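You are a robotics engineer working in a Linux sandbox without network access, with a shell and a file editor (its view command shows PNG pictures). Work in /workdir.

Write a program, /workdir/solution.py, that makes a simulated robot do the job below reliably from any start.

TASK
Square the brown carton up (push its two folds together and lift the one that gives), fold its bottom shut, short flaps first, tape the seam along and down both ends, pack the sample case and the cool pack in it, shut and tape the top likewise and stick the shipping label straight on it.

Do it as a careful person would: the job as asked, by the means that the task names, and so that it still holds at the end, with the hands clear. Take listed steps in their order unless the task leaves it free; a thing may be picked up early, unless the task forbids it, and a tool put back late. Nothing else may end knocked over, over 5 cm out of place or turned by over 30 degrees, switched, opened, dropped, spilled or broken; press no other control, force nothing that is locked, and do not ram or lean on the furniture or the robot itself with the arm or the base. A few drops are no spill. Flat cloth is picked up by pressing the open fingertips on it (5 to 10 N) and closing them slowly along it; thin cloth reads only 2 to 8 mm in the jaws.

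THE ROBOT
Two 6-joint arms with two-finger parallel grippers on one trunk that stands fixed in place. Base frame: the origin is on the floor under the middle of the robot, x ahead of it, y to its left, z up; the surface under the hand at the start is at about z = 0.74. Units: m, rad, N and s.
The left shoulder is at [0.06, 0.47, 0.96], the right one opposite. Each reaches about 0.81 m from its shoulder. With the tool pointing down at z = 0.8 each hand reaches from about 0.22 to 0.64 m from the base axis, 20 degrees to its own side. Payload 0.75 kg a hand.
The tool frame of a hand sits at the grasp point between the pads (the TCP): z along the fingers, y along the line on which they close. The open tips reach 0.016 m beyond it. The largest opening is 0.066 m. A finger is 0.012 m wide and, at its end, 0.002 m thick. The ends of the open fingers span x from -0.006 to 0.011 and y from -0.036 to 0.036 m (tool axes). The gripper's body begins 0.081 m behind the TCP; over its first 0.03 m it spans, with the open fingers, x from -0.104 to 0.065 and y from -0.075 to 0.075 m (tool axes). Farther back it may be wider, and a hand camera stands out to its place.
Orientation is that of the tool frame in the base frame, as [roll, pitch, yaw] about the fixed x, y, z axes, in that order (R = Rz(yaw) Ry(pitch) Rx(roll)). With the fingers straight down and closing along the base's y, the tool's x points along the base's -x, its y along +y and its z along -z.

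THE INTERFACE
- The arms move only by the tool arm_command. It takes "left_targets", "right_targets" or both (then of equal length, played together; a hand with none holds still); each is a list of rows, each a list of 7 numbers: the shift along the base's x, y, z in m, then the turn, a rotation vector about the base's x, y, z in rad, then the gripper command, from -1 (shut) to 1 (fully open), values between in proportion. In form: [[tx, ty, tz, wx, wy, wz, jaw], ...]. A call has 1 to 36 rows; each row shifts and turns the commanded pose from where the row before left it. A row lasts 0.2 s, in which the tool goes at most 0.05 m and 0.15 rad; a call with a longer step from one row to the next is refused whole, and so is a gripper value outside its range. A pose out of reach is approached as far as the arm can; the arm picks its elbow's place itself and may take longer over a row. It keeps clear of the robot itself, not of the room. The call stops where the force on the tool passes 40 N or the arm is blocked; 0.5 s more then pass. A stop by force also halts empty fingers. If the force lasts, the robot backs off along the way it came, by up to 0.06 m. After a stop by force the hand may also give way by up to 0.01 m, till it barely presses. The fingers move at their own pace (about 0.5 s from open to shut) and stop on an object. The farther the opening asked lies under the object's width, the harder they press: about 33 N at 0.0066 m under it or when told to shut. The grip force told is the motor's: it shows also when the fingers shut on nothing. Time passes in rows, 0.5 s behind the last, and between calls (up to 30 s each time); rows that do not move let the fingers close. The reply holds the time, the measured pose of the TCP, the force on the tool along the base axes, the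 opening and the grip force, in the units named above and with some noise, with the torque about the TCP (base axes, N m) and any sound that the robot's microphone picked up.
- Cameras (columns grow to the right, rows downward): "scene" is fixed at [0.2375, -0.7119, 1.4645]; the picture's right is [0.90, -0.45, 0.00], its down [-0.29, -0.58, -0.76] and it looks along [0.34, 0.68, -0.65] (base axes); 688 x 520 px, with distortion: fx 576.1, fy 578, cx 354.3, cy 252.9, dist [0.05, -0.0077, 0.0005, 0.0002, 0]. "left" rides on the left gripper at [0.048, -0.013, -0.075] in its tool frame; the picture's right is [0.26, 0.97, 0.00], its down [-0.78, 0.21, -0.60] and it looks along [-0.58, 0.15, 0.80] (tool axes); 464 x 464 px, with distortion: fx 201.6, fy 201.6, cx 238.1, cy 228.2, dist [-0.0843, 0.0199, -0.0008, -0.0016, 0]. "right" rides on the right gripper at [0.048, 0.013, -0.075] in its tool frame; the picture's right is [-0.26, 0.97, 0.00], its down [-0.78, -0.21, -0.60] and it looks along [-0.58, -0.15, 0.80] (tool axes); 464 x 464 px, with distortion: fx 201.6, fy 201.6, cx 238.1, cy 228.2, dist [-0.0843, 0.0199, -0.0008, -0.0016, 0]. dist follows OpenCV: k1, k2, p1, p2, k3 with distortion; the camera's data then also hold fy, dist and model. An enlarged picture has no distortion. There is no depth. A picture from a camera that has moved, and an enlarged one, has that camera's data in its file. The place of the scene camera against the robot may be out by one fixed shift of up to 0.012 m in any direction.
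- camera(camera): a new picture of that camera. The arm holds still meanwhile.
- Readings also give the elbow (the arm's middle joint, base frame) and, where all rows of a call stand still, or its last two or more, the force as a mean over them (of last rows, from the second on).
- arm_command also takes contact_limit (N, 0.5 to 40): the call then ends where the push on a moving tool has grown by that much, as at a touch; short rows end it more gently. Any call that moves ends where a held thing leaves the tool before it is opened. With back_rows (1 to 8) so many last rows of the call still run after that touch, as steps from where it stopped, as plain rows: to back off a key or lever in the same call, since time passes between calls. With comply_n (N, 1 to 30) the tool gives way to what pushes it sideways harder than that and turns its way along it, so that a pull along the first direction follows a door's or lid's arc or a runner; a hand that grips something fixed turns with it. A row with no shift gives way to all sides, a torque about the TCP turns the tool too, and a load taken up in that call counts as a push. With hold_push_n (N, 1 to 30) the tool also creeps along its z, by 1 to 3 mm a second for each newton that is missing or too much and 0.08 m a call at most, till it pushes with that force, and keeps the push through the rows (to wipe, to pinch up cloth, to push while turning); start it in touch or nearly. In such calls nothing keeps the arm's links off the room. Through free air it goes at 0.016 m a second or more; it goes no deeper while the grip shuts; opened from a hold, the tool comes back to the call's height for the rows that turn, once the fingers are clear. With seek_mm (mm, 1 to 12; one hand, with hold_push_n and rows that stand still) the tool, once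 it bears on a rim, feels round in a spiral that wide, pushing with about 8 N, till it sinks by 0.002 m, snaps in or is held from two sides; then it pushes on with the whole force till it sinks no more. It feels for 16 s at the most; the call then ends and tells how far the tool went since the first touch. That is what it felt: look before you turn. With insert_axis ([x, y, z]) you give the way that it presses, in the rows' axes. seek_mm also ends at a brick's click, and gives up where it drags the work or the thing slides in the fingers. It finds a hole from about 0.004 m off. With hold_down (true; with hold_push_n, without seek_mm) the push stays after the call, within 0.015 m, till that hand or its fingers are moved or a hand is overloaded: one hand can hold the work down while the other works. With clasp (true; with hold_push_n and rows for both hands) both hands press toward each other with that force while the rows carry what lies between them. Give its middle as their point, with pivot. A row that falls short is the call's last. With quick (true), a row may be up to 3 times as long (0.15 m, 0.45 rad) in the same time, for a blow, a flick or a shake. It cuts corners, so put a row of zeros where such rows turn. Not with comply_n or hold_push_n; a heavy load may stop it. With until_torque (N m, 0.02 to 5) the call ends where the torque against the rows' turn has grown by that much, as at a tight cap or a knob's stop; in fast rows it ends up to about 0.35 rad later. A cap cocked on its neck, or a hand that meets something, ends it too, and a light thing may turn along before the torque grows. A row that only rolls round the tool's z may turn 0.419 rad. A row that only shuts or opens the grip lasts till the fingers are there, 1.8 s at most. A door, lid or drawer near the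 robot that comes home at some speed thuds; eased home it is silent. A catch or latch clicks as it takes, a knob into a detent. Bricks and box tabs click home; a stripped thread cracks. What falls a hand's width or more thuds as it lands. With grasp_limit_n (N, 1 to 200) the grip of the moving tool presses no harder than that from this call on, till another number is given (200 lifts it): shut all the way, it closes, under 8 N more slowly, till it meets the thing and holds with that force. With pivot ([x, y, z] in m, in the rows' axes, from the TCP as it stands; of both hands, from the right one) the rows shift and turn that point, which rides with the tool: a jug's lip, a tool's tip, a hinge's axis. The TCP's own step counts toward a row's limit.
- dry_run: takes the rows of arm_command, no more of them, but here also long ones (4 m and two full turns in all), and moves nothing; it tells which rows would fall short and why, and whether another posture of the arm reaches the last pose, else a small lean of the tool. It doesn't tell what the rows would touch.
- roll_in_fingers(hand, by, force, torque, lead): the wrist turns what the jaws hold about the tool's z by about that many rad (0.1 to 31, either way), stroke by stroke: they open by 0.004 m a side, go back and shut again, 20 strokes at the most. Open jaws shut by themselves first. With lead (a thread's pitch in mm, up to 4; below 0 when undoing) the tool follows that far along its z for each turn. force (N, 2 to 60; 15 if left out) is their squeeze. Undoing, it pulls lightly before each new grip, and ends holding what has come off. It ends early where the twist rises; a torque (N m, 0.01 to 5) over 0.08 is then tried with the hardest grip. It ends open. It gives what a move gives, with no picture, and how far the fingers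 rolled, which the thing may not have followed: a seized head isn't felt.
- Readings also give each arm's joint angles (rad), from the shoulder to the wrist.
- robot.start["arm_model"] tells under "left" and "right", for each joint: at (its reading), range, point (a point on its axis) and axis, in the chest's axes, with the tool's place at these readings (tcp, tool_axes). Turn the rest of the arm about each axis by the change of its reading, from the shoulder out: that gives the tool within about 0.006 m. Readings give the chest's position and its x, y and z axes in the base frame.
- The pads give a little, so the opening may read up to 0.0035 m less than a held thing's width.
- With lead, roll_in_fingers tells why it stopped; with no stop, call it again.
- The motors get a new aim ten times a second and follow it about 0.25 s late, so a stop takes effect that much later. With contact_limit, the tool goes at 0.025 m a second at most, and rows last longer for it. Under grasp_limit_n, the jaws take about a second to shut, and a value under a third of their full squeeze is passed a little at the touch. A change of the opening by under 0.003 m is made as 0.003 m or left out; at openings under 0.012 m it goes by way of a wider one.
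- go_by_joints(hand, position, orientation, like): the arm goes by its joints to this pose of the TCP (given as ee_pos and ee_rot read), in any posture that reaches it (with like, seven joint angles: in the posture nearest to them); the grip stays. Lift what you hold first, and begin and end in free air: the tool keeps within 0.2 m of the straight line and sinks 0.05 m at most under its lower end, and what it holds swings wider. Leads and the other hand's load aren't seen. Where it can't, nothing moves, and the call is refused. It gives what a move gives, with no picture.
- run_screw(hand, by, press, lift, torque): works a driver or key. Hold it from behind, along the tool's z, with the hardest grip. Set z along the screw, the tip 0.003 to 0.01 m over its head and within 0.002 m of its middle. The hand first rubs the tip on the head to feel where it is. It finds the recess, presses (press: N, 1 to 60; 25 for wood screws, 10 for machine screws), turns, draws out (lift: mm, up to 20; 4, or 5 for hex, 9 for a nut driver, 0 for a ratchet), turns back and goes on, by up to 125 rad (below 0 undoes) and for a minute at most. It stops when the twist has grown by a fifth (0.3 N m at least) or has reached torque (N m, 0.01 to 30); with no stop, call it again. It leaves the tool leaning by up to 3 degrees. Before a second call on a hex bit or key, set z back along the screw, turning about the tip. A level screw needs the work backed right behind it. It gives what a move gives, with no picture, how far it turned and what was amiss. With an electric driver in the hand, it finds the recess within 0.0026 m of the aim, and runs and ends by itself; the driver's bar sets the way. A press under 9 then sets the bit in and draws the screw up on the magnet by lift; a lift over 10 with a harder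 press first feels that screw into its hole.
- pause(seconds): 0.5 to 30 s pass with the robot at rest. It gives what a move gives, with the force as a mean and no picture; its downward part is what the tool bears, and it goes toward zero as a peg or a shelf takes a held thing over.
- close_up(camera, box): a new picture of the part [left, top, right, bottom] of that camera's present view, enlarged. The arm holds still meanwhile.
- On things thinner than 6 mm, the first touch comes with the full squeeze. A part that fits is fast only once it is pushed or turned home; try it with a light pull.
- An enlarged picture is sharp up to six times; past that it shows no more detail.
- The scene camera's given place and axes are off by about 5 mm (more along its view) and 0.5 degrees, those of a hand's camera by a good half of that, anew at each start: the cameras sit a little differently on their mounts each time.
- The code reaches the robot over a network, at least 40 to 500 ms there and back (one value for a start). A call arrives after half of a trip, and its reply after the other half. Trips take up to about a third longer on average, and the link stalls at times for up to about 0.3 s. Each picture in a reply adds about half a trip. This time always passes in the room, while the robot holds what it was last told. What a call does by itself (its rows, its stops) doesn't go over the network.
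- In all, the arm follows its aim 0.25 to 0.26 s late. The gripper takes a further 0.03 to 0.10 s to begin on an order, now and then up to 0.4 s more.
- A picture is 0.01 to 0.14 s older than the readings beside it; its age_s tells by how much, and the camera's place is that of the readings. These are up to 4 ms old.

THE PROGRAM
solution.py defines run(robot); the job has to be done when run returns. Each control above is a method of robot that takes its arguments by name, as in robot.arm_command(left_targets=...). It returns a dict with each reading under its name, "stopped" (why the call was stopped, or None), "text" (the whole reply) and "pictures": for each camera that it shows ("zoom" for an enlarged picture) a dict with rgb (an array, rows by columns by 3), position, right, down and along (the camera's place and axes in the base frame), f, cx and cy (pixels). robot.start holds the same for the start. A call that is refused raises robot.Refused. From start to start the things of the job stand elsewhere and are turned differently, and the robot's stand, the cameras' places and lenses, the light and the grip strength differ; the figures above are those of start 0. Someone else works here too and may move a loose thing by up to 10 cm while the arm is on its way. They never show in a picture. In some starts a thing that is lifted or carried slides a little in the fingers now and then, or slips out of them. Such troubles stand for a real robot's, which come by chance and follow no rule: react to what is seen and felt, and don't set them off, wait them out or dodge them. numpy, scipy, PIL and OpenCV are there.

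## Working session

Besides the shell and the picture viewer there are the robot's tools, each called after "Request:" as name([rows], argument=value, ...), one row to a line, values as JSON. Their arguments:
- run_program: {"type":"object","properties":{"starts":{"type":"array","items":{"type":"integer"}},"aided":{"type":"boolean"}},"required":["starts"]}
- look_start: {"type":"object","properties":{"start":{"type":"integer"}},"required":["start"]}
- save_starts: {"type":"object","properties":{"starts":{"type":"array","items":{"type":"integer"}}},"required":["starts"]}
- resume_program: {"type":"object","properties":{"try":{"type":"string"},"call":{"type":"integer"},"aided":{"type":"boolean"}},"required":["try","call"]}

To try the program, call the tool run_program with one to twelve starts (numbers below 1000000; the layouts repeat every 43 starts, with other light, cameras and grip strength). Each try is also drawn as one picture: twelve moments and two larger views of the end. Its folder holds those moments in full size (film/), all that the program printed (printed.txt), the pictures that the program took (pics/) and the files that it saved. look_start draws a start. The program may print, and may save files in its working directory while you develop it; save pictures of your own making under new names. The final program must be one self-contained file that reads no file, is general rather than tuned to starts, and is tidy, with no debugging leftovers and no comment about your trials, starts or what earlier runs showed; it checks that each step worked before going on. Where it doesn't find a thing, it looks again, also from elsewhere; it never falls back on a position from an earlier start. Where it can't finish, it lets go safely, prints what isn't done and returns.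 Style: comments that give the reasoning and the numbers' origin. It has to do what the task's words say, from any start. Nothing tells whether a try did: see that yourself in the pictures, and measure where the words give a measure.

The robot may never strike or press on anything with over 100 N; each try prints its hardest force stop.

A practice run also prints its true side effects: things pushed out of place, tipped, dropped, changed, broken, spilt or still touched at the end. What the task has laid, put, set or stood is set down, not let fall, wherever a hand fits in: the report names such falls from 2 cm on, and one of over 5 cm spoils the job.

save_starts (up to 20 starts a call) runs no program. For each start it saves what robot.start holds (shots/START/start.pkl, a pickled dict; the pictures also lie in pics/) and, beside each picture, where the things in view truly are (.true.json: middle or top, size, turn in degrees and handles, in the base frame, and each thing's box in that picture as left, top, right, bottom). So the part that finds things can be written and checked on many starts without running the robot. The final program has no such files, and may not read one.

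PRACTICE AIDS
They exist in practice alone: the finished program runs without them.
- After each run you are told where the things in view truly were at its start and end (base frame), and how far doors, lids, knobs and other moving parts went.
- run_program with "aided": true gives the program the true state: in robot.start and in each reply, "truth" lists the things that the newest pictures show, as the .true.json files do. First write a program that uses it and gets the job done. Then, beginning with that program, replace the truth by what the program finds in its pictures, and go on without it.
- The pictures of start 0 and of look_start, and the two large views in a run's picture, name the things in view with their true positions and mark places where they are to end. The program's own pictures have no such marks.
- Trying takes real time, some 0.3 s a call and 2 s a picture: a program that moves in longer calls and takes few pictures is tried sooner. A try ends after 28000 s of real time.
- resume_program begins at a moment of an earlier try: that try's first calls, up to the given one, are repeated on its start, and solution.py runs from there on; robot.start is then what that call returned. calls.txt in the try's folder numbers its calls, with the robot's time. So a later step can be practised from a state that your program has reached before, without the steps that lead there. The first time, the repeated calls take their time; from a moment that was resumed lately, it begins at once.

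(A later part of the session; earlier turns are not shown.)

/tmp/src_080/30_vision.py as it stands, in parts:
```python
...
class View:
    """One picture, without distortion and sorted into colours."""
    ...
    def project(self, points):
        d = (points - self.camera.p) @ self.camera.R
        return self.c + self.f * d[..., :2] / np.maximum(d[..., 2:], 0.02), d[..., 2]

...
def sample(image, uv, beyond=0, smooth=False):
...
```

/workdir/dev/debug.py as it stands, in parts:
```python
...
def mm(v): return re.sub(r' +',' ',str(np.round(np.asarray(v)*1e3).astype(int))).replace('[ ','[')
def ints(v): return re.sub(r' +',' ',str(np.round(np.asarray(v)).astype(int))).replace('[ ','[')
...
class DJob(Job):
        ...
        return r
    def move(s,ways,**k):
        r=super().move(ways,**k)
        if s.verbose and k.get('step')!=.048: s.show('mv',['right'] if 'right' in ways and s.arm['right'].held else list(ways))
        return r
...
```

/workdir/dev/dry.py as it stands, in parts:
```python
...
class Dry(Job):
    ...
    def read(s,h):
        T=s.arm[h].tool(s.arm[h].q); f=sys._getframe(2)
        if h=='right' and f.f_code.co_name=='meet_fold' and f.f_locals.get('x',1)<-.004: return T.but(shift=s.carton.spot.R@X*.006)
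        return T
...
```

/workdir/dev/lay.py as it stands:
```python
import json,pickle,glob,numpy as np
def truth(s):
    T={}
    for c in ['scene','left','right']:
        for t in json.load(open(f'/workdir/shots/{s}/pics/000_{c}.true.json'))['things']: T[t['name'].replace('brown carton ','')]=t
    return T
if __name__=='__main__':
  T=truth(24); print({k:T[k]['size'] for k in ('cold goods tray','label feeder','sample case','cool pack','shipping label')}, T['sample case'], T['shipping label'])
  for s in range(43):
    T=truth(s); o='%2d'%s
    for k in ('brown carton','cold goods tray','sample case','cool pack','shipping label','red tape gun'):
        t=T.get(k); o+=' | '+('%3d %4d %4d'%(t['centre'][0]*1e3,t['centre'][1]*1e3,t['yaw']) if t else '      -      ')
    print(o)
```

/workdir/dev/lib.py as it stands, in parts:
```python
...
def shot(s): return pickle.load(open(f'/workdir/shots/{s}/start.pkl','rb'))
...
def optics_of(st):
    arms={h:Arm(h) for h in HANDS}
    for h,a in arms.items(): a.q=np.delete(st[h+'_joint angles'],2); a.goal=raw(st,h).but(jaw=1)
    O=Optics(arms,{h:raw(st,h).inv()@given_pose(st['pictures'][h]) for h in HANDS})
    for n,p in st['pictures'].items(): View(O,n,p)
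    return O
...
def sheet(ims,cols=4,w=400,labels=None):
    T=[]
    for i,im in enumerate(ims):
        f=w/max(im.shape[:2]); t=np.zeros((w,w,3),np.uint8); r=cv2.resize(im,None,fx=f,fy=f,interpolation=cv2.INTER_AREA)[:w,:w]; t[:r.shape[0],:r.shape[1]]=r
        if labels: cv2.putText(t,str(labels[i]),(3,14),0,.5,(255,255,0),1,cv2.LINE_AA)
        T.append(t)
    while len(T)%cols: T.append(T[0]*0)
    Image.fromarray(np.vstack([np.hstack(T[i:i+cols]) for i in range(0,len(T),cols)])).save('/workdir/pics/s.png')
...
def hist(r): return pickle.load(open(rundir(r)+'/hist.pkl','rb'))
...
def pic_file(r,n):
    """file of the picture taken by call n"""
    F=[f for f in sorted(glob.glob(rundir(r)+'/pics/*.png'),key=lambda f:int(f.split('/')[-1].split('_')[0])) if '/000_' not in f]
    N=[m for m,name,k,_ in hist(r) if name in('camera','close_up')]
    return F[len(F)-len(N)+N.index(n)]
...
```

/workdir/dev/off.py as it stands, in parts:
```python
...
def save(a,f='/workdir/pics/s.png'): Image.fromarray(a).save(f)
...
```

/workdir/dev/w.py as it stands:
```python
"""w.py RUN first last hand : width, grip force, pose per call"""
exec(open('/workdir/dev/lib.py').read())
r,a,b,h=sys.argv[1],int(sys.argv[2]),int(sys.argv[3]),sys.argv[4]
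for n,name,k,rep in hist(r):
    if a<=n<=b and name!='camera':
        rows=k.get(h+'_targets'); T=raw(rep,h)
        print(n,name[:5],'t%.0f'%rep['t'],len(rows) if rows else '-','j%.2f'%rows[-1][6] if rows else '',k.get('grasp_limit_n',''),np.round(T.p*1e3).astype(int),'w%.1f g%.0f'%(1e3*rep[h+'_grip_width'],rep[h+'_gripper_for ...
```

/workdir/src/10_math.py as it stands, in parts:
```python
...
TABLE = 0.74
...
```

Request:
run_program(starts=[1088,1089,1096,1109,1095,1079,1085,1104], aided=true)

```text
start 1088: the program ran to its end; ended at 1425 s after 895 calls; force stops 3, the hardest at 40 N; side effects: tape gun is still touched; picture: runs/084_start1088/film.png
truly, at the start (base frame, m): sample case middle [0.423, 0.128, 0.771], turned -176.0 degrees; brown carton inside top [0.426, -0.148, 0.816], turned -130.0 degrees; cool pack middle [0.415, 0.232, 0.761], turned -176.0 degrees; shipping label middle [0.601, 0.103, 0.815], turned -74.0 degrees; brown carton back bottom flap middle [0.299, -0.231, 0.751], turned to 0.0 degrees (shut 90.0, open 0.0); brown carton back wall middle [0.366, -0.288, 0.751], turned to 178.0 degrees (shut 90.0, open 0.0); cold goods tray middle [0.419, 0.18, 0.748], turned -176.0 degrees; brown carton front bottom flap middle [0.393, -0.121, 0.742], turned to 0.0 degrees (shut 90.0, open 0.0); brown carton left bottom flap middle [0.417, -0.098, 0.748], turned to 0.0 degrees (shut 90.0, open 0.0); brown carton left wall middle [0.481, -0.152, 0.748], turned to 2.0 degrees (shut 90.0, open 0.0); brown carton back top flap middle [0.433, -0.344, 0.751], turned to 0.0 degrees (shut 90.0, open 0.0); brown carton front top flap middle [0.527, -0.234, 0.742], turned to 0.0 degrees (shut 90.0, open 0.0);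 brown carton left top flap middle [0.545, -0.207, 0.748], turned to 0.0 degrees (shut 90.0, open 0.0); label feeder middle [0.626, 0.111, 0.777], turned -74.0 degrees; red tape gun middle [0.439, -0.53, 0.769], turned -22.0 degrees
truly, at the end (base frame, m): brown carton middle [0.385, -0.217, 0.792], turned 177.0 degrees; sample case middle [0.36, -0.171, 0.774], turned -3.0 degrees; shipping label middle [0.601, 0.103, 0.815], turned -74.0 degrees; red tape gun middle [0.627, -0.217, 1.054], turned 164.0 degrees; cold goods tray middle [0.419, 0.18, 0.748], turned -176.0 degrees; brown carton left top flap middle [0.456, -0.147, 0.839], turned to 90.0 degrees (shut 90.0, open 0.0); carton leaflet middle [0.789, -0.204, 0.873], turned -96.0 degrees; brown carton left wall middle [0.492, -0.147, 0.792], turned to 87.4 degrees (shut 90.0, open 0.0); brown carton back top flap middle [0.384, -0.105, 0.843], turned to 90.3 degrees (shut 90.0, open 0.0); brown carton front top flap middle [0.387, -0.18, 0.843], turned to 90.3 degrees (shut 90.0, open 0.0); brown carton back wall middle [0.386, -0.068, 0.792], turned to 92.6 degrees (shut 90.0, open 0.0); brown carton right top flap middle [0.316, -0.138, 0.839], turned to 90.0 degrees (shut 90.0, open 0.0); brown carton right wall middle [0.279, -0.137, 0.792], turned to 87.4 degrees (shut 90.0, open 0.0); label feeder middle [0.626, 0.111, 0.777], turned -74.0 degrees; brown carton right bottom flap middle [0.316, -0.138, 0.745], turned to 89.7 degrees (shut 90.0, open 0.0)
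truly, parts that move: brown carton back bottom flap turns from 90 (shut) to 0 (open) degrees: 0 at the start, 0 to 90.4 on the way, 90 at the end; brown carton back wall turns from 90 (shut) to 0 (open) degrees: 178 at the start, 45 to 178 on the way, 92.6 at the end; brown carton front bottom flap turns from 90 (shut) to 0 (open) degrees: 0 at the start, -2 to 90.4 on the way, 90 at the end; brown carton left bottom flap turns from 90 (shut) to 0 (open) degrees: 0 at the start, 0 to 152.9 on the way, 89.7 at the end; brown carton left wall turns from 90 (shut) to 0 (open) degrees: 2 at the start, 2 to 135 on the way, 87.4 at the end; brown carton back top flap turns from 90 (shut) to 0 (open) degrees: 0 at the start, -74.8 to 90.4 on the way, 90.3 at the end; brown carton front top flap turns from 90 (shut) to 0 (open) degrees: 0 at the start, -73.2 to 90.4 on the way, 90.3 at the end; brown carton left top flap turns from 90 (shut) to 0 (open) degrees: 0 at the start, 0 to 148.7 on the way, 90 at the end

start 1089: the program ran to its end; ended at 1384 s after 999 calls; force stops 0; side effects: none; picture: runs/084_start1089/film.png
truly, at the start (base frame, m): brown carton middle [0.384, -0.048, 0.742], turned -53.0 degrees; sample case middle [0.418, 0.208, 0.771], turned -90.0 degrees; brown carton inside top [0.348, -0.074, 0.816], turned -53.0 degrees; cool pack middle [0.314, 0.208, 0.761], turned -90.0 degrees; shipping label middle [0.541, 0.204, 0.815], turned -73.0 degrees; cold goods tray middle [0.366, 0.208, 0.748], turned -90.0 degrees; brown carton front bottom flap middle [0.313, -0.1, 0.742], turned to 0.0 degrees (shut 90.0, open 0.0); brown carton left bottom flap middle [0.297, -0.071, 0.748], turned to 0.0 degrees (shut 90.0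, open 0.0); brown carton back bottom flap middle [0.4, -0.216, 0.751], turned to 0.0 degrees (shut 90.0, open 0.0); brown carton left wall middle [0.364, -0.022, 0.748], turned to 2.0 degrees (shut 90.0, open 0.0); brown carton back wall middle [0.47, -0.164, 0.751], turned to 178.0 degrees (shut 90.0, open 0.0); label feeder middle [0.566, 0.212, 0.777], turned -73.0 degrees; brown carton left top flap middle [0.431, 0.028, 0.748], turned to 0.0 degrees (shut 90.0, open 0.0); brown carton front top flap middle [0.454, 0.004, 0.742], turned to 0.0 degrees (shut 90.0, open 0.0); brown carton back top flap middle [0.54, -0.112, 0.751], turned to 0.0 degrees (shut 90.0, open 0.0); red tape gun middle [0.377, -0.392, 0.769], turned 0.0 degrees
truly, at the end (base frame, m): brown carton middle [0.387, -0.221, 0.792], turned 176.0 degrees; sample case middle [0.363, -0.17, 0.774], turned -3.0 degrees; brown carton inside top [0.391, -0.147, 0.748], turned 176.0 degrees; cool pack middle [0.373, -0.108, 0.764], turned 179.0 degrees; shipping label middle [0.541, 0.204, 0.815], turned -73.0 degrees; brown carton front top flap middle [0.385, -0.243, 0.872], turned to -37.4 degrees (shut 90.0, open 0.0); brown carton right top flap middle [0.281, -0.14, 0.876], turned to -0.4 degrees (shut 90.0, open 0.0); red tape gun middle [0.356, -0.399, 0.769], turned 12.0 degrees; brown carton back top flap middle [0.391, -0.046, 0.87], turned to -44.2 degrees (shut 90.0, open 0.0); cold goods tray middle [0.366, 0.208, 0.748], turned -90.0 degrees; brown carton left top flap middle [0.495, -0.153, 0.876], turned to 0.2 degrees (shut 90.0, open 0.0); brown carton right wall middle [0.282, -0.139, 0.792], turned to 87.3 degrees (shut 90.0, open 0.0); brown carton front bottom flap middle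 [0.389, -0.184, 0.742], turned to 90.0 degrees (shut 90.0, open 0.0); brown carton back wall middle [0.39, -0.072, 0.792], turned to 92.7 degrees (shut 90.0, open 0.0); brown carton right bottom flap middle [0.319, -0.14, 0.745], turned to 89.7 degrees (shut 90.0, open 0.0); brown carton left wall middle [0.495, -0.153, 0.792], turned to 87.3 degrees (shut 90.0, open 0.0)
truly, parts that move: brown carton front bottom flap turns from 90 (shut) to 0 (open) degrees: 0 at the start, -2.1 to 90.4 on the way, 90 at the end; brown carton left bottom flap turns from 90 (shut) to 0 (open) degrees: 0 at the start, 0 to 152.9 on the way, 89.7 at the end; brown carton back bottom flap turns from 90 (shut) to 0 (open) degrees: 0 at the start, 0 to 90.4 on the way, 90 at the end; brown carton left wall turns from 90 (shut) to 0 (open) degrees: 2 at the start, 2 to 135 on the way, 87.3 at the end; brown carton back wall turns from 90 (shut) to 0 (open) degrees: 178 at the start, 45 to 178 on the way, 92.7 at the end; brown carton left top flap turns from 90 (shut) to 0 (open) degrees: 0 at the start, 0 to 0.2 on the way, 0.2 at the end; brown carton front top flap turns from 90 (shut) to 0 (open) degrees: 0 at the start, -67.5 to 1 on the way, -37.4 at the end; brown carton back top flap turns from 90 (shut) to 0 (open) degrees: 0 at the start, -78.1 to 3.4 on the way, -44.2 at the end

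start 1096: the program ran to its end; ended at 1071 s after 605 calls; force stops 1, the hardest at 47 N; side effects: none; picture: runs/084_start1096/film.png
truly, at the start (base frame, m): brown carton middle [0.368, -0.186, 0.742], turned -82.0 degrees; sample case middle [0.37, 0.033, 0.771], turned -174.0 degrees; brown carton inside top [0.324, -0.192, 0.816], turned -82.0 degrees; cool pack middle [0.358, 0.137, 0.761], turned -174.0 degrees; shipping label middle [0.536, 0.033, 0.815], turned -81.0 degrees; cold goods tray middle [0.364, 0.085, 0.748], turned -174.0 degrees; brown carton back wall middle [0.388, -0.33, 0.751], turned to 178.0 degrees (shut 90.0, open 0.0); brown carton back top flap middle [0.475, -0.318, 0.751], turned to 0.0 degrees (shut 90.0, open 0.0); brown carton back bottom flap middle [0.301, -0.342, 0.751], turned to 0.0 degrees (shut 90.0, open 0.0); brown carton left bottom flap middle [0.281, -0.165, 0.748], turned to 0.0 degrees (shut 90.0, open 0.0); brown carton left wall middle [0.364, -0.154, 0.748], turned to 2.0 degrees (shut 90.0, open 0.0); brown carton front top flap middle [0.455, -0.174, 0.742], turned to 0.0 degrees (shut 90.0, open 0.0); brown carton front bottom flap middle [0.282, -0.198, 0.742], turned to 0.0 degrees (shut 90.0, open 0.0); brown carton left top flap middle [0.447, -0.143, 0.748], turned to 0.0 degrees (shut 90.0, open 0.0); red tape gun middle [0.386, -0.575, 0.769], turned -2.0 degrees; label feeder middle [0.562, 0.037, 0.777], turned -81.0 degrees
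truly, at the end (base frame, m): brown carton middle [0.379, -0.205, 0.864], turned -6.0 degrees; sample case middle [0.369, 0.036, 0.771], turned -173.0 degrees; brown carton inside top [0.386, -0.131, 0.909], turned -6.0 degrees; cool pack middle [0.358, 0.137, 0.761], turned -173.0 degrees; shipping label middle [0.536, 0.033, 0.815], turned -81.0 degrees; brown carton front bottom flap middle [0.382, -0.175, 0.937], turned to 53.3 degrees (shut 90.0, open 0.0); brown carton left bottom flap middle [0.319, -0.125, 0.907], turned to 96.3 degrees (shut 90.0, open 0.0); brown carton back bottom flap middle [0.396, -0.087, 0.937], turned to 53.1 degrees (shut 90.0, open 0.0); brown carton right bottom flap middle [0.459, -0.137, 0.91], turned to 90.6 degrees (shut 90.0, open 0.0); brown carton left wall middle [0.283, -0.12, 0.864], turned to 87.8 degrees (shut 90.0, open 0.0); brown carton back wall middle [0.399, -0.057, 0.864], turned to 92.2 degrees (shut 90.0, open 0.0); brown carton front top flap middle [0.379, -0.205, 0.776], turned to -0.3 degrees (shut 90.0, open 0.0); cold goods tray middle [0.364, 0.085, 0.748], turned -173.0 degrees; brown carton right wall middle [0.495, -0.142, 0.864], turned to 87.8 degrees (shut 90.0, open 0.0); brown carton left top flap middle [0.283, -0.12, 0.78], turned to 0.1 degrees (shut 90.0, open 0.0); red tape gun middle [0.384, -0.571, 0.769], turned 2.0 degrees
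truly, parts that move: brown carton back wall turns from 90 (shut) to 0 (open) degrees: 178 at the start, 45 to 178 on the way, 92.2 at the end; brown carton back top flap turns from 90 (shut) to 0 (open) degrees: 0 at the start, 0 to 1.8 on the way, 1.7 at the end; brown carton back bottom flap turns from 90 (shut) to 0 (open) degrees: 0 at the start, 0 to 90.4 on the way, 53.1 at the end; brown carton left bottom flap turns from 90 (shut) to 0 (open) degrees: 0 at the start, 0 to 158.8 on the way, 96.3 at the end; brown carton left wall turns from 90 (shut) to 0 (open) degrees: 2 at the start, 2 to 135 on the way, 87.8 at the end; brown carton front top flap turns from 90 (shut) to 0 (open) degrees: 0 at the start, -3.3 to 1.3 on the way, -0.3 at the end; brown carton front bottom flap turns from 90 (shut) to 0 (open) degrees: 0 at the start, -2.4 to 90.5 on the way, 53.3 at the end; brown carton left top flap turns from 90 (shut) to 0 (open) degrees: 0 at the start, -3.7 to 0.7 on the way, 0.1 at the end

start 1109: the program ran to its end; ended at 943 s after 617 calls; force stops 0; side effects: sample box is still touched; picture: runs/084_start1109/film.png
truly, at the start (base frame, m): brown carton middle [0.459, -0.137, 0.742], turned -82.0 degrees; sample case middle [0.384, 0.079, 0.771], turned -176.0 degrees; brown carton inside top [0.414, -0.143, 0.816], turned -82.0 degrees; cool pack middle [0.377, 0.183, 0.761], turned -176.0 degrees; shipping label middle [0.599, 0.085, 0.815], turned -84.0 degrees; cold goods tray middle [0.381, 0.131, 0.748], turned -176.0 degrees; brown carton left bottom flap middle [0.371, -0.115, 0.748], turned to 0.0 degrees (shut 90.0, open 0.0); brown carton front bottom flap middle [0.372, -0.148, 0.742], turned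 to 0.0 degrees (shut 90.0, open 0.0); brown carton back bottom flap middle [0.391, -0.292, 0.751], turned to 0.0 degrees (shut 90.0, open 0.0); brown carton left wall middle [0.454, -0.105, 0.748], turned to 2.0 degrees (shut 90.0, open 0.0); brown carton back wall middle [0.478, -0.281, 0.751], turned to 178.0 degrees (shut 90.0, open 0.0); label feeder middle [0.625, 0.087, 0.777], turned -84.0 degrees; brown carton left top flap middle [0.537, -0.094, 0.748], turned to 0.0 degrees (shut 90.0, open 0.0); brown carton front top flap middle [0.545, -0.125, 0.742], turned to 0.0 degrees (shut 90.0, open 0.0); brown carton back top flap middle [0.564, -0.269, 0.751], turned to 0.0 degrees (shut 90.0, open 0.0)
truly, at the end (base frame, m): brown carton middle [0.466, -0.216, 0.792], turned 176.0 degrees; sample case middle [0.439, -0.09, 1.33], turned 121.0 degrees; brown carton inside top [0.471, -0.142, 0.748], turned 176.0 degrees; cool pack middle [0.457, -0.105, 0.764], turned -2.0 degrees; shipping label middle [0.599, 0.085, 0.815], turned -84.0 degrees; brown carton front top flap middle [0.464, -0.239, 0.872], turned to -38.2 degrees (shut 90.0, open 0.0); brown carton right top flap middle [0.361, -0.135, 0.876], turned to 0.2 degrees (shut 90.0, open 0.0); brown carton right wall middle [0.361, -0.134, 0.792], turned to 87.4 degrees (shut 90.0, open 0.0); red tape gun middle [0.465, -0.505, 0.769], turned -22.0 degrees; brown carton right bottom flap middle [0.398, -0.135, 0.746], turned to 89.8 degrees (shut 90.0, open 0.0); brown carton left top flap middle [0.574, -0.149, 0.876], turned to 0.4 degrees (shut 90.0, open 0.0); brown carton front bottom flap middle [0.468, -0.179, 0.742], turned to 90.1 degrees (shut 90.0, open 0.0); brown carton back top flap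 middle [0.472, -0.041, 0.868], turned to -46.9 degrees (shut 90.0, open 0.0); brown carton back wall middle [0.47, -0.067, 0.792], turned to 92.6 degrees (shut 90.0, open 0.0); brown carton left wall middle [0.574, -0.149, 0.792], turned to 87.4 degrees (shut 90.0, open 0.0); brown carton back bottom flap middle [0.467, -0.104, 0.742], turned to 90.0 degrees (shut 90.0, open 0.0)
truly, parts that move: brown carton left bottom flap turns from 90 (shut) to 0 (open) degrees: 0 at the start, 0 to 152.3 on the way, 89.8 at the end; brown carton front bottom flap turns from 90 (shut) to 0 (open) degrees: 0 at the start, -7.3 to 90.4 on the way, 90.1 at the end; brown carton back bottom flap turns from 90 (shut) to 0 (open) degrees: 0 at the start, -8.8 to 90.4 on the way, 90 at the end; brown carton left wall turns from 90 (shut) to 0 (open) degrees: 2 at the start, 2 to 135 on the way, 87.4 at the end; brown carton back wall turns from 90 (shut) to 0 (open) degrees: 178 at the start, 45 to 178 on the way, 92.6 at the end; brown carton left top flap turns from 90 (shut) to 0 (open) degrees: 0 at the start, 0 to 0.4 on the way, 0.4 at the end; brown carton front top flap turns from 90 (shut) to 0 (open) degrees: 0 at the start, -68.3 to 1.5 on the way, -38.2 at the end; brown carton back top flap turns from 90 (shut) to 0 (open) degrees: 0 at the start, -82.2 to 3.5 on the way, -46.9 at the end

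start 1095: the program ran to its end; ended at 238 s after 145 calls; force stops 0; side effects: shipper right is still touched; shipper left is still touched; shipper left bottom is still touched; shipper right bottom is still touched; picture: runs/084_start1095/film.png
truly, at the start (base frame, m): brown carton middle [0.348, -0.099, 0.742], turned -60.0 degrees; sample case middle [0.307, 0.144, 0.771], turned 92.0 degrees; brown carton inside top [0.31, -0.121, 0.816], turned -60.0 degrees; cool pack middle [0.41, 0.148, 0.761], turned 92.0 degrees; shipping label middle [0.591, 0.142, 0.815], turned -92.0 degrees; cold goods tray middle [0.358, 0.146, 0.748], turned 92.0 degrees; brown carton back wall middle [0.42, -0.225, 0.751], turned to 178.0 degrees (shut 90.0, open 0.0); brown carton back bottom flap middle [0.344, -0.268, 0.751], turned to 0.0 degrees (shut 90.0, open 0.0); brown carton front bottom flap middle [0.272, -0.142, 0.742], turned to 0.0 degrees (shut 90.0, open 0.0); brown carton back top flap middle [0.496, -0.182, 0.751], turned to 0.0 degrees (shut 90.0, open 0.0); brown carton left wall middle [0.332, -0.071, 0.748], turned to 2.0 degrees (shut 90.0, open 0.0); brown carton left bottom flap middle [0.259, -0.112, 0.748], turned to 0.0 degrees (shut 90.0, open 0.0); brown carton left top flap middle [0.405, -0.03, 0.748], turned to 0.0 degrees (shut 90.0, open 0.0); brown carton front top flap middle [0.425, -0.056, 0.742], turned to 0.0 degrees (shut 90.0, open 0.0); red tape gun middle [0.408, -0.437, 0.769], turned 7.0 degrees; label feeder middle [0.616, 0.141, 0.777], turned -92.0 degrees
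truly, at the end (base frame, m): brown carton middle [0.292, -0.139, 0.864], turned -73.0 degrees; sample case middle [0.307, 0.144, 0.771], turned 92.0 degrees; brown carton inside top [0.363, -0.118, 0.909], turned -73.0 degrees; cool pack middle [0.41, 0.148, 0.761], turned 92.0 degrees; shipping label middle [0.591, 0.142, 0.815], turned -92.0 degrees; brown carton right bottom flap middle [0.39, -0.206, 0.879], turned to 151.8 degrees (shut 90.0, open 0.0); brown carton right wall middle [0.394, -0.223, 0.864], turned to 87.7 degrees (shut 90.0, open 0.0); brown carton left bottom flap middle [0.338, -0.036, 0.879], turned to 149.8 degrees (shut 90.0, open 0.0); brown carton left wall middle [0.333, -0.018, 0.864], turned to 87.7 degrees (shut 90.0, open 0.0); brown carton right top flap middle [0.394, -0.223, 0.781], turned to 0.0 degrees (shut 90.0, open 0.0); brown carton left top flap middle [0.333, -0.018, 0.781], turned to 0.0 degrees (shut 90.0, open 0.0); brown carton back wall middle [0.436, -0.102, 0.864], turned to 92.3 degrees (shut 90.0, open 0.0); brown carton back bottom flap middle [0.436, -0.102, 0.952], turned to -1.5 degrees (shut 90.0, open 0.0); brown carton front bottom flap middle [0.291, -0.14, 0.952], turned to -1.4 degrees (shut 90.0, open 0.0); brown carton back top flap middle [0.436, -0.102, 0.777], turned to 0.2 degrees (shut 90.0, open 0.0); brown carton front top flap middle [0.292, -0.139, 0.777], turned to 0.5 degrees (shut 90.0, open 0.0)
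truly, parts that move: brown carton back wall turns from 90 (shut) to 0 (open) degrees: 178 at the start, 46.7 to 178 on the way, 92.3 at the end; brown carton back bottom flap turns from 90 (shut) to 0 (open) degrees: 0 at the start, -2.1 to 0 on the way, -1.5 at the end; brown carton front bottom flap turns from 90 (shut) to 0 (open) degrees: 0 at the start, -2 to 0.1 on the way, -1.4 at the end; brown carton back top flap turns from 90 (shut) to 0 (open) degrees: 0 at the start, 0 to 1.5 on the way, 0.2 at the end; brown carton left wall turns from 90 (shut) to 0 (open) degrees: 2 at the start, 2 to 133.3 on the way, 87.7 at the end; brown carton left bottom flap turns from 90 (shut) to 0 (open) degrees: 0 at the start, 0 to 149.8 on the way, 149.8 at the end; brown carton left top flap turns from 90 (shut) to 0 (open) degrees: 0 at the start, 0 to 0 on the way, 0 at the end; brown carton front top flap turns from 90 (shut) to 0 (open) degrees: 0 at the start, -0.7 to 0.6 on the way, 0.5 at the end

start 1079: the program ran to its end; ended at 1191 s after 740 calls; force stops 0; side effects: cool pack on the floor; cool pack was dropped, not set down; cool pack was let fall 73 cm into its place; picture: runs/084_start1079/film.png
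truly, at the start (base frame, m): sample case middle [0.501, 0.137, 0.771], turned -88.0 degrees; brown carton inside top [0.433, -0.146, 0.816], turned -106.0 degrees; cool pack middle [0.397, 0.132, 0.761], turned -88.0 degrees; shipping label middle [0.663, 0.128, 0.815], turned -112.0 degrees; brown carton back bottom flap middle [0.352, -0.274, 0.751], turned to 0.0 degrees (shut 90.0, open 0.0); brown carton front bottom flap middle [0.392, -0.135, 0.742], turned to 0.0 degrees (shut 90.0, open 0.0); brown carton back wall middle [0.437, -0.298, 0.751], turned to 178.0 degrees (shut 90.0, open 0.0); brown carton left bottom flap middle [0.405, -0.104, 0.748], turned to 0.0 degrees (shut 90.0, open 0.0); brown carton left wall middle [0.485, -0.127, 0.748], turned to 2.0 degrees (shut 90.0, open 0.0); cold goods tray middle [0.449, 0.135, 0.748], turned -88.0 degrees; brown carton back top flap middle [0.521, -0.322, 0.751], turned to 0.0 degrees (shut 90.0, open 0.0); brown carton front top flap middle [0.56, -0.182, 0.742], turned to 0.0 degrees (shut 90.0, open 0.0); brown carton left top flap middle [0.566, -0.15, 0.748], turned to 0.0 degrees (shut 90.0, open 0.0); red tape gun middle [0.535, -0.474, 0.769], turned -16.0 degrees
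truly, at the end (base frame, m): brown carton middle [0.471, -0.21, 0.792], turned 178.0 degrees; sample case middle [0.501, 0.137, 0.771], turned -88.0 degrees; brown carton inside top [0.473, -0.136, 0.748], turned 178.0 degrees; cool pack middle [0.337, -0.138, 0.017], turned -141.0 degrees; shipping label middle [0.663, 0.128, 0.815], turned -112.0 degrees; brown carton front top flap middle [0.47, -0.234, 0.872], turned to -39.4 degrees (shut 90.0, open 0.0); brown carton right top flap middle [0.363, -0.133, 0.876], turned to 0.3 degrees (shut 90.0, open 0.0); brown carton back top flap middle [0.47, -0.036, 0.869], turned to -44.7 degrees (shut 90.0, open 0.0); cold goods tray middle [0.449, 0.135, 0.748], turned -88.0 degrees; brown carton right wall middle [0.363, -0.133, 0.792], turned to 87.4 degrees (shut 90.0, open 0.0); brown carton back wall middle [0.469, -0.062, 0.792], turned to 92.6 degrees (shut 90.0, open 0.0); brown carton left top flap middle [0.576, -0.139, 0.876], turned to 0.6 degrees (shut 90.0, open 0.0); brown carton right bottom flap middle [0.4, -0.132, 0.746], turned to 89.9 degrees (shut 90.0, open 0.0); red tape gun middle [0.526, -0.471, 0.769], turned -10.0 degrees; brown carton front bottom flap middle [0.472, -0.173, 0.742], turned to 90.2 degrees (shut 90.0, open 0.0); brown carton left wall middle [0.577, -0.139, 0.792], turned to 87.4 degrees (shut 90.0, open 0.0)
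truly, parts that move: brown carton back bottom flap turns from 90 (shut) to 0 (open) degrees: 0 at the start, 0 to 90.4 on the way, 90 at the end; brown carton front bottom flap turns from 90 (shut) to 0 (open) degrees: 0 at the start, -1.9 to 90.5 on the way, 90.2 at the end; brown carton back wall turns from 90 (shut) to 0 (open) degrees: 178 at the start, 45 to 178 on the way, 92.6 at the end; brown carton left bottom flap turns from 90 (shut) to 0 (open) degrees: 0 at the start, 0 to 155 on the way, 90.8 at the end; brown carton left wall turns from 90 (shut) to 0 (open) degrees: 2 at the start, 2 to 135 on the way, 87.4 at the end; brown carton back top flap turns from 90 (shut) to 0 (open) degrees: 0 at the start, -78.6 to 4 on the way, -44.7 at the end; brown carton front top flap turns from 90 (shut) to 0 (open) degrees: 0 at the start, -70.2 to 1.4 on the way, -39.4 at the end; brown carton left top flap turns from 90 (shut) to 0 (open) degrees: 0 at the start, 0 to 0.6 on the way, 0.6 at the end

start 1085: the program ran to its end; ended at 1527 s after 931 calls; force stops 0; side effects: none; picture: runs/084_start1085/film.png
truly, at the start (base frame, m): sample case middle [0.405, 0.155, 0.771], turned 166.0 degrees; brown carton inside top [0.441, -0.046, 0.816], turned -125.0 degrees; cool pack middle [0.43, 0.256, 0.761], turned 166.0 degrees; shipping label middle [0.63, 0.167, 0.815], turned -107.0 degrees; brown carton back bottom flap middle [0.323, -0.141, 0.751], turned to 0.0 degrees (shut 90.0, open 0.0); cold goods tray middle [0.417, 0.206, 0.748], turned 166.0 degrees; brown carton back wall middle [0.395, -0.19, 0.751], turned to 178.0 degrees (shut 90.0, open 0.0); brown carton left bottom flap middle [0.427, 0.003, 0.748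], turned to 0.0 degrees (shut 90.0, open 0.0); brown carton front bottom flap middle [0.405, -0.021, 0.742], turned to 0.0 degrees (shut 90.0, open 0.0); brown carton back top flap middle [0.467, -0.24, 0.751], turned to 0.0 degrees (shut 90.0, open 0.0); brown carton left wall middle [0.496, -0.044, 0.748], turned to 2.0 degrees (shut 90.0, open 0.0); brown carton front top flap middle [0.549, -0.121, 0.742], turned to 0.0 degrees (shut 90.0, open 0.0); brown carton left top flap middle [0.565, -0.092, 0.748], turned to 0.0 degrees (shut 90.0, open 0.0); label feeder middle [0.655, 0.16, 0.777], turned -107.0 degrees
truly, at the end (base frame, m): brown carton middle [0.382, -0.218, 0.792], turned 176.0 degrees; shipping label middle [0.554, 0.239, 0.752], turned -78.0 degrees; brown carton front top flap middle [0.384, -0.181, 0.843], turned to 90.2 degrees (shut 90.0, open 0.0); brown carton right top flap middle [0.314, -0.137, 0.839], turned to 90.0 degrees (shut 90.0, open 0.0); cold goods tray middle [0.417, 0.206, 0.748], turned 166.0 degrees; brown carton left top flap middle [0.453, -0.15, 0.839], turned to 90.0 degrees (shut 90.0, open 0.0); brown carton back top flap middle [0.383, -0.106, 0.843], turned to 90.3 degrees (shut 90.0, open 0.0); brown carton right wall middle [0.277, -0.136, 0.792], turned to 87.5 degrees (shut 90.0, open 0.0); red tape gun middle [0.453, -0.488, 0.769], turned -13.0 degrees; brown carton back wall middle [0.385, -0.069, 0.792], turned to 92.5 degrees (shut 90.0, open 0.0); brown carton right bottom flap middle [0.314, -0.137, 0.745], turned to 89.7 degrees (shut 90.0, open 0.0); brown carton left wall middle [0.49, -0.15, 0.792], turned to 87.5 degrees (shut 90.0, open 0.0); label feeder middle [0.655, 0.16, 0.777], turned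 -107.0 degrees
truly, parts that move: brown carton back bottom flap turns from 90 (shut) to 0 (open) degrees: 0 at the start, 0 to 90.4 on the way, 90 at the end; brown carton back wall turns from 90 (shut) to 0 (open) degrees: 178 at the start, 45 to 178 on the way, 92.5 at the end; brown carton left bottom flap turns from 90 (shut) to 0 (open) degrees: 0 at the start, 0 to 153.2 on the way, 89.7 at the end; brown carton front bottom flap turns from 90 (shut) to 0 (open) degrees: 0 at the start, -2.1 to 90.4 on the way, 90.1 at the end; brown carton back top flap turns from 90 (shut) to 0 (open) degrees: 0 at the start, -79.7 to 90.4 on the way, 90.3 at the end; brown carton left wall turns from 90 (shut) to 0 (open) degrees: 2 at the start, 2 to 135 on the way, 87.5 at the end; brown carton front top flap turns from 90 (shut) to 0 (open) degrees: 0 at the start, -67.9 to 90.4 on the way, 90.2 at the end; brown carton left top flap turns from 90 (shut) to 0 (open) degrees: 0 at the start, 0 to 144.6 on the way, 90 at the end

start 1104: the program ran to its end; ended at 298 s after 201 calls; force stops 1, the hardest at 40 N; side effects: shipper right is still touched; shipper left is still touched; shipper left bottom is still touched; shipper right bottom is still touched; picture: runs/084_start1104/film.png
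truly, at the start (base frame, m): sample case middle [0.472, 0.071, 0.771], turned -85.0 degrees; brown carton inside top [0.362, -0.186, 0.816], turned -101.0 degrees; cool pack middle [0.368, 0.062, 0.761], turned -85.0 degrees; shipping label middle [0.606, 0.064, 0.815], turned -69.0 degrees; brown carton back top flap middle [0.466, -0.353, 0.751], turned to 0.0 degrees (shut 90.0, open 0.0); brown carton back wall middle [0.38, -0.337, 0.751], turned to 178.0 degrees (shut 90.0, open 0.0); brown carton back bottom flap middle [0.294, -0.321, 0.751], turned to 0.0 degrees (shut 90.0, open 0.0); brown carton front top flap middle [0.492, -0.21, 0.742], turned to 0.0 degrees (shut 90.0, open 0.0); brown carton left top flap middle [0.494, -0.177, 0.748], turned to 0.0 degrees (shut 90.0, open 0.0); brown carton left wall middle [0.412, -0.162, 0.748], turned to 2.0 degrees (shut 90.0, open 0.0); brown carton front bottom flap middle [0.32, -0.178, 0.742], turned to 0.0 degrees (shut 90.0, open 0.0); red tape gun middle [0.445, -0.557, 0.769], turned 10.0 degrees; brown carton left bottom flap middle [0.33, -0.147, 0.748], turned to 0.0 degrees (shut 90.0, open 0.0); carton leaflet middle [0.793, -0.345, 0.873], turned -81.0 degrees
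truly, at the end (base frame, m): brown carton middle [0.3, -0.152, 0.864], turned -76.0 degrees; sample case middle [0.472, 0.071, 0.771], turned -85.0 degrees; brown carton inside top [0.372, -0.133, 0.909], turned -76.0 degrees; cool pack middle [0.368, 0.062, 0.761], turned -85.0 degrees; shipping label middle [0.606, 0.064, 0.815], turned -69.0 degrees; brown carton right bottom flap middle [0.396, -0.225, 0.879], turned to 152.5 degrees (shut 90.0, open 0.0); brown carton left bottom flap middle [0.35, -0.051, 0.878], turned to 152.1 degrees (shut 90.0, open 0.0); brown carton left wall middle [0.347, -0.034, 0.864], turned to 86.2 degrees (shut 90.0, open 0.0); brown carton right wall middle [0.399, -0.242, 0.865], turned to 86.2 degrees (shut 90.0, open 0.0); brown carton left top flap middle [0.347, -0.037, 0.78], turned to 3.4 degrees (shut 90.0, open 0.0); brown carton right top flap middle [0.399, -0.242, 0.781], turned to 0.0 degrees (shut 90.0, open 0.0); brown carton back wall middle [0.446, -0.124, 0.864], turned to 93.8 degrees (shut 90.0, open 0.0); brown carton back bottom flap middle [0.447, -0.124, 0.952], turned to -1.5 degrees (shut 90.0, open 0.0); brown carton front bottom flap middle [0.299, -0.152, 0.952], turned to -1.5 degrees (shut 90.0, open 0.0); brown carton back top flap middle [0.446, -0.125, 0.777], turned to 0.1 degrees (shut 90.0, open 0.0); brown carton front top flap middle [0.3, -0.152, 0.777], turned to 0.5 degrees (shut 90.0, open 0.0)
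truly, parts that move: brown carton back top flap turns from 90 (shut) to 0 (open) degrees: 0 at the start, 0 to 1.6 on the way, 0.1 at the end; brown carton back wall turns from 90 (shut) to 0 (open) degrees: 178 at the start, 45.7 to 178 on the way, 93.8 at the end; brown carton back bottom flap turns from 90 (shut) to 0 (open) degrees: 0 at the start, -2 to 0 on the way, -1.5 at the end; brown carton front top flap turns from 90 (shut) to 0 (open) degrees: 0 at the start, -1.1 to 0.5 on the way, 0.5 at the end; brown carton left top flap turns from 90 (shut) to 0 (open) degrees: 0 at the start, 0 to 4.2 on the way, 3.4 at the end; brown carton left wall turns from 90 (shut) to 0 (open) degrees: 2 at the start, 2 to 134.3 on the way, 86.2 at the end; brown carton front bottom flap turns from 90 (shut) to 0 (open) degrees: 0 at the start, -2 to 0.4 on the way, -1.5 at the end; brown carton left bottom flap turns from 90 (shut) to 0 (open) degrees: 0 at the start, 0 to 152.2 on the way, 152.1 at the end
```

```bash
cd /workdir; for d in runs/084_*; do echo "#### $d"; awk '/^==/{s=$2} /Could|CRASH|Error|STOP|MOVED|thud|line [0-9]+, in/{print s, $0}' $d/log.txt | sed 's/the commanded pose is now the measured one//; s/out of reach, approached as far as the arm can//' | cut -c1-150 | uniq | head -14; done
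```

```text
#### runs/084_start1079
5   STOP 237 stopped in row 1 (right hand): the arm was blocked; 
5 Could not tape the bottom: stopped in row 1 (right hand): the arm was blocked; .
10   [531] heard: thud, thud
10   MOVED cool pack [62 -28]
10 Could not pack the cool pack: the cool pack is not to be found.
#### runs/084_start1085
15 Could not stick the label on: go_by_joints was refused: it found no way there; nothing moved.
15   MOVED shipping label [-30 100]
15 Could not stick the label on: the shipping label is not to be found.
15 Could not stick the label on: the shipping label does not stay where it is seen.
#### runs/084_start1088
5   STOP 232 stopped in row 1 (right hand): the force on the tool passed its limit at 40 N (the readings are from after the stop); 
5 Could not tape the bottom: stopped in row 1 (right hand): the force on the tool passed its limit at 40 N (the readings are from after the stop); .
5   STOP 243 stopped in row 6 (right hand): the force on the tool passed its limit at 40 N (the readings are from after the stop); 
5 Could not tape the bottom: stopped in row 6 (right hand): the force on the tool passed its limit at 40 N (the readings are from after the stop); .
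5   STOP 245 stopped in row 8 (right hand): the arm was blocked; right hand : row 7 (
5   STOP 332 right hand : row 16 (row 16: joint 4 at its end (1 is at the shoulder); short by 0.009 m and 0.035 rad)
13   STOP 714 stopped in row 14 (right hand): the held thing left the tool; 
13 Could not tape the top: stopped in row 14 (right hand): the held thing left the tool; .
13   MOVED tape gun [42 26]
13 Could not tape the top: the tape has not been pressed on the end walls.
13 Could not tape the top: the tape gun has slipped out of its plane.
13   STOP 873 stopped in row 8 (right hand): the arm was blocked; 
13   STOP 882 stopped in row 5 (right hand): the arm was blocked; 
13 Could not tape the top: stopped in row 5 (right hand): the arm was blocked; .
#### runs/084_start1089
1 Could not square the carton up: the carton has not opened up square.
12 Could not fold the top shut: the carton does not stay in its place.
12   STOP 879 right hand : row 1 (row 1: the arm can't take that pose from this posture; short by 0.0 m and 0.052 rad)
12 Could not fold the top shut: the carton does not stay in its place.
#### runs/084_start1095
3   STOP 145 stopped in row 5 (left hand): the held thing left the tool; 
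3 CRASH se=False; b.give_up(); raise Trouble('gave up')
3   File "solution.py", line 2046, in attempt
3   File "solution.py", line 1590, in fold_bottom_ends
3   File "solution.py", line 2090, in move
3   File "solution.py", line 313, in move
3 TypeError: DJob.move() takes 2 positional arguments but 4 were given
#### runs/084_start1096
3 Could not fold the bottom's short flaps: a short flap stands open.
5 Could not tape the bottom: the tape gun has slipped out of its plane.
5   STOP 600 stopped in row 1 (right hand): the force on the tool passed its limit at 47 N (the readings are from after the stop); 
#### runs/084_start1104
1   STOP 36 stopped in row 2 (right hand): the force on the tool passed its limit at 40 N (the readings are from after the stop); 
1 Could not square the carton up: stopped in row 2 (right hand): the force on the tool passed its limit at 40 N (the readings are from after the stop)
3   STOP 201 stopped in row 5 (right hand): the held thing left the tool; 
3 CRASH se=False; b.give_up(); raise Trouble('gave up')
3   File "solution.py", line 2046, in attempt
3   File "solution.py", line 1590, in fold_bottom_ends
3   File "solution.py", line 2090, in move
3   File "solution.py", line 313, in move
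3 TypeError: DJob.move() takes 2 positional arguments but 4 were given
#### runs/084_start1109
1 Could not square the carton up: the carton has not opened up square.
5   STOP 321 right hand : row 16 (row 16: joint 4 at its end (1 is at the shoulder); short by 0.005 m and 0.017 rad)
11 Could not pack the sample case: go_by_joints was refused: it found no way there; nothing moved.
```

```bash
cd /workdir && sed -i 's/def move(s,ways,\*\*k):/def move(s,ways,*a,**k):/; s/r=super().move(ways,\*\*k)/r=super().move(ways,*a,**k)/' dev/debug.py && cat > st.sh <<'E'
#!/bin/bash
# st.sh run_start step [from to]: the log of one step, compact
cd /workdir; awk -v a=$2 '/^==/{s=$2} s==a' runs/$1*/log.txt | sed -E 's/ w0| t90|[a-z][bt]:(89|90|91) |bw:(8[789]|9[01]) //g; s/^ +//' | sed -n "${3:-1},${4:-400}p" | cut -c1-${W:-130}
E
chmod +x st.sh; cat > dev/pp.py <<'E'
"""pp.py RUN cols width n n n : sheet of the pictures taken by these calls (or the next one after)"""
exec(open('/workdir/dev/lib.py').read())
r=sys.argv[1]; N=[(m,k['camera']) for m,name,k,_ in hist(r) if name in('camera','close_up')]; ns=[]
for a in sys.argv[4:]:
    ns.append(next(m for m,c in N if m>=int(a.rstrip('slr')) and (a[-1].isdigit() or c[0]==a[-1])))
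sheet([np.array(Image.open(pic_file(r,n)).convert('RGB')) for n in ns],int(sys.argv[2]),int(sys.argv[3]),ns)
E
./st.sh 084_start1079 10 1 14; python3 dev/w.py 084_start1079 517 532 left | cut -c1-80; python3 dev/pp.py 084_start1079 3 400 516s 524 532s
```

```text
== 10 pack the cool pack (call 503, t 746, real 729)
[508] saw cool pack slr 1.00/81 [398 134] -88 e[1 2 1] 0.1
[511] saw cool pack ls 0.99/110 [396 134] -88 e[-1 2 2] 0.0
approach {'l': ((0, 0), 22)}
[515] saw cool pack ls 0.95/133 [396 134] -88 e[-1 2 2] 0.1
[526] held 0.91/87 d[0 0 1] [0 0 0] 
[531] heard: thud, thud
[536] saw carton slr 0.87/234 [468 -137] -2 [93 0 1 -44 -39] e[-2 -1 0] -0.5 | bt:-44 ft:-39 
MOVED cool pack [62 -28]
[539] MISSED cool pack rs 0.02/2 0.23/7 0.24/8 0.12/3 
[543] MISSED cool pack rs 0.08/5 0.21/5 0.24/6 0.12/3 
[543] MISSED cool pack r 0.00/0 0.00/0 0.00/0 0.00/0 
[550] MISSED cool pack lrs 0.07/8 0.19/7 0.16/6 0.20/8 
[550] MISSED cool pack l 0.00/0 0.00/0 0.00/0 0.00/0 
517 arm_c t771 2 j1.00  [395 131 790] w65.9 g0 [1 0 3] 
518 arm_c t772 2 j1.00  [395 131 779] w65.9 g0 [1 0 2] 
519 arm_c t773 2 j1.00  [394 131 769] w65.9 g0 [1 0 2] 
520 arm_c t774 1 j1.00  [394 131 769] w65.9 g0 [0 1 4] 
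521 arm_c t775 1 j1.00  [396 130 771] w65.9 g0 [-3  2  1] 
522 arm_c t775 1 j1.00  [396 130 771] w65.9 g0 [0 0 1] 
523 arm_c t777 1 j-1.00 20 [396 131 770] w51.7 g20 [1 0 6] 
524 arm_c t778 3 j-1.00  [395 133 805] w51.7 g20 [ 1  1 -6] 
525 arm_c t783 22 j-1.00  [ 275 -112  821] w51.7 g19 [ 0 -1  0] 
527 arm_c t785 4 j-1.00  [ 277 -112  786] w51.7 g20 [ 0 -1  0] 
528 arm_c t786 1 j-1.00  [ 277 -111  779] w51.7 g20 [ 0 -1  0] 
529 arm_c t787 1 j-1.00  [ 277 -110  771] w51.7 g20 [-1  2  0] 
530 arm_c t787 1 j-1.00  [ 277 -110  766] w51.7 g20 [-3  6  3] 
531 arm_c t789 1 j1.00 200 [ 277 -113  767] w65.7 g0 [0 0 2] 
532 arm_c t790 3 j1.00  [ 278 -112  827] w65.7 g0 [ 0 -2 -3] 
```

View /workdir/pics/s.png

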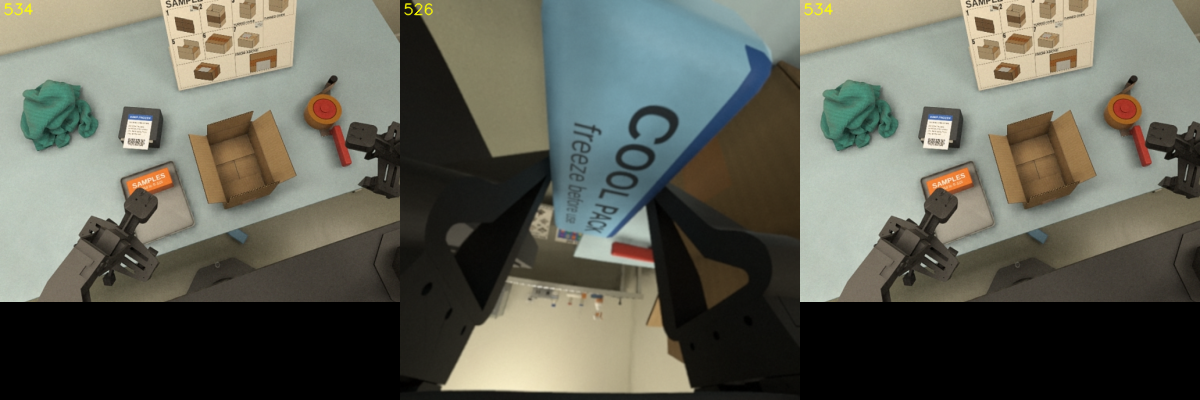

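```bash
cd /workdir && cat > /tmp/a.py <<'E'
exec(open('/workdir/dev/lib.py').read())
ims=[]
xs,ys=np.arange(.45,.15,-.003),np.arange(.3,-.5,-.003)
for n in range(40):
    st=shot(n); O=optics_of(st); w=View(O,'scene',st['pictures']['scene'])
    P=np.stack([*np.meshgrid(xs,ys,indexing='ij'),np.full((len(xs),len(ys)),TABLE)],-1)
    im=(sample(w.rgb,w.project(P)[0],smooth=True)*175).clip(0,255).astype(np.uint8).copy()
    for x in (.25,.3): im[int(round((.45-x)/.003)),::4]=(255,0,0)
    cv2.putText(im,str(n),(2,12),0,.45,(255,255,0),1); ims.append(im)
Image.fromarray(np.vstack([np.hstack(ims[i:i+5]) for i in range(0,40,5)])).save('pics/s.png')
E
python3 /tmp/a.py
```

```text
(no output)
```

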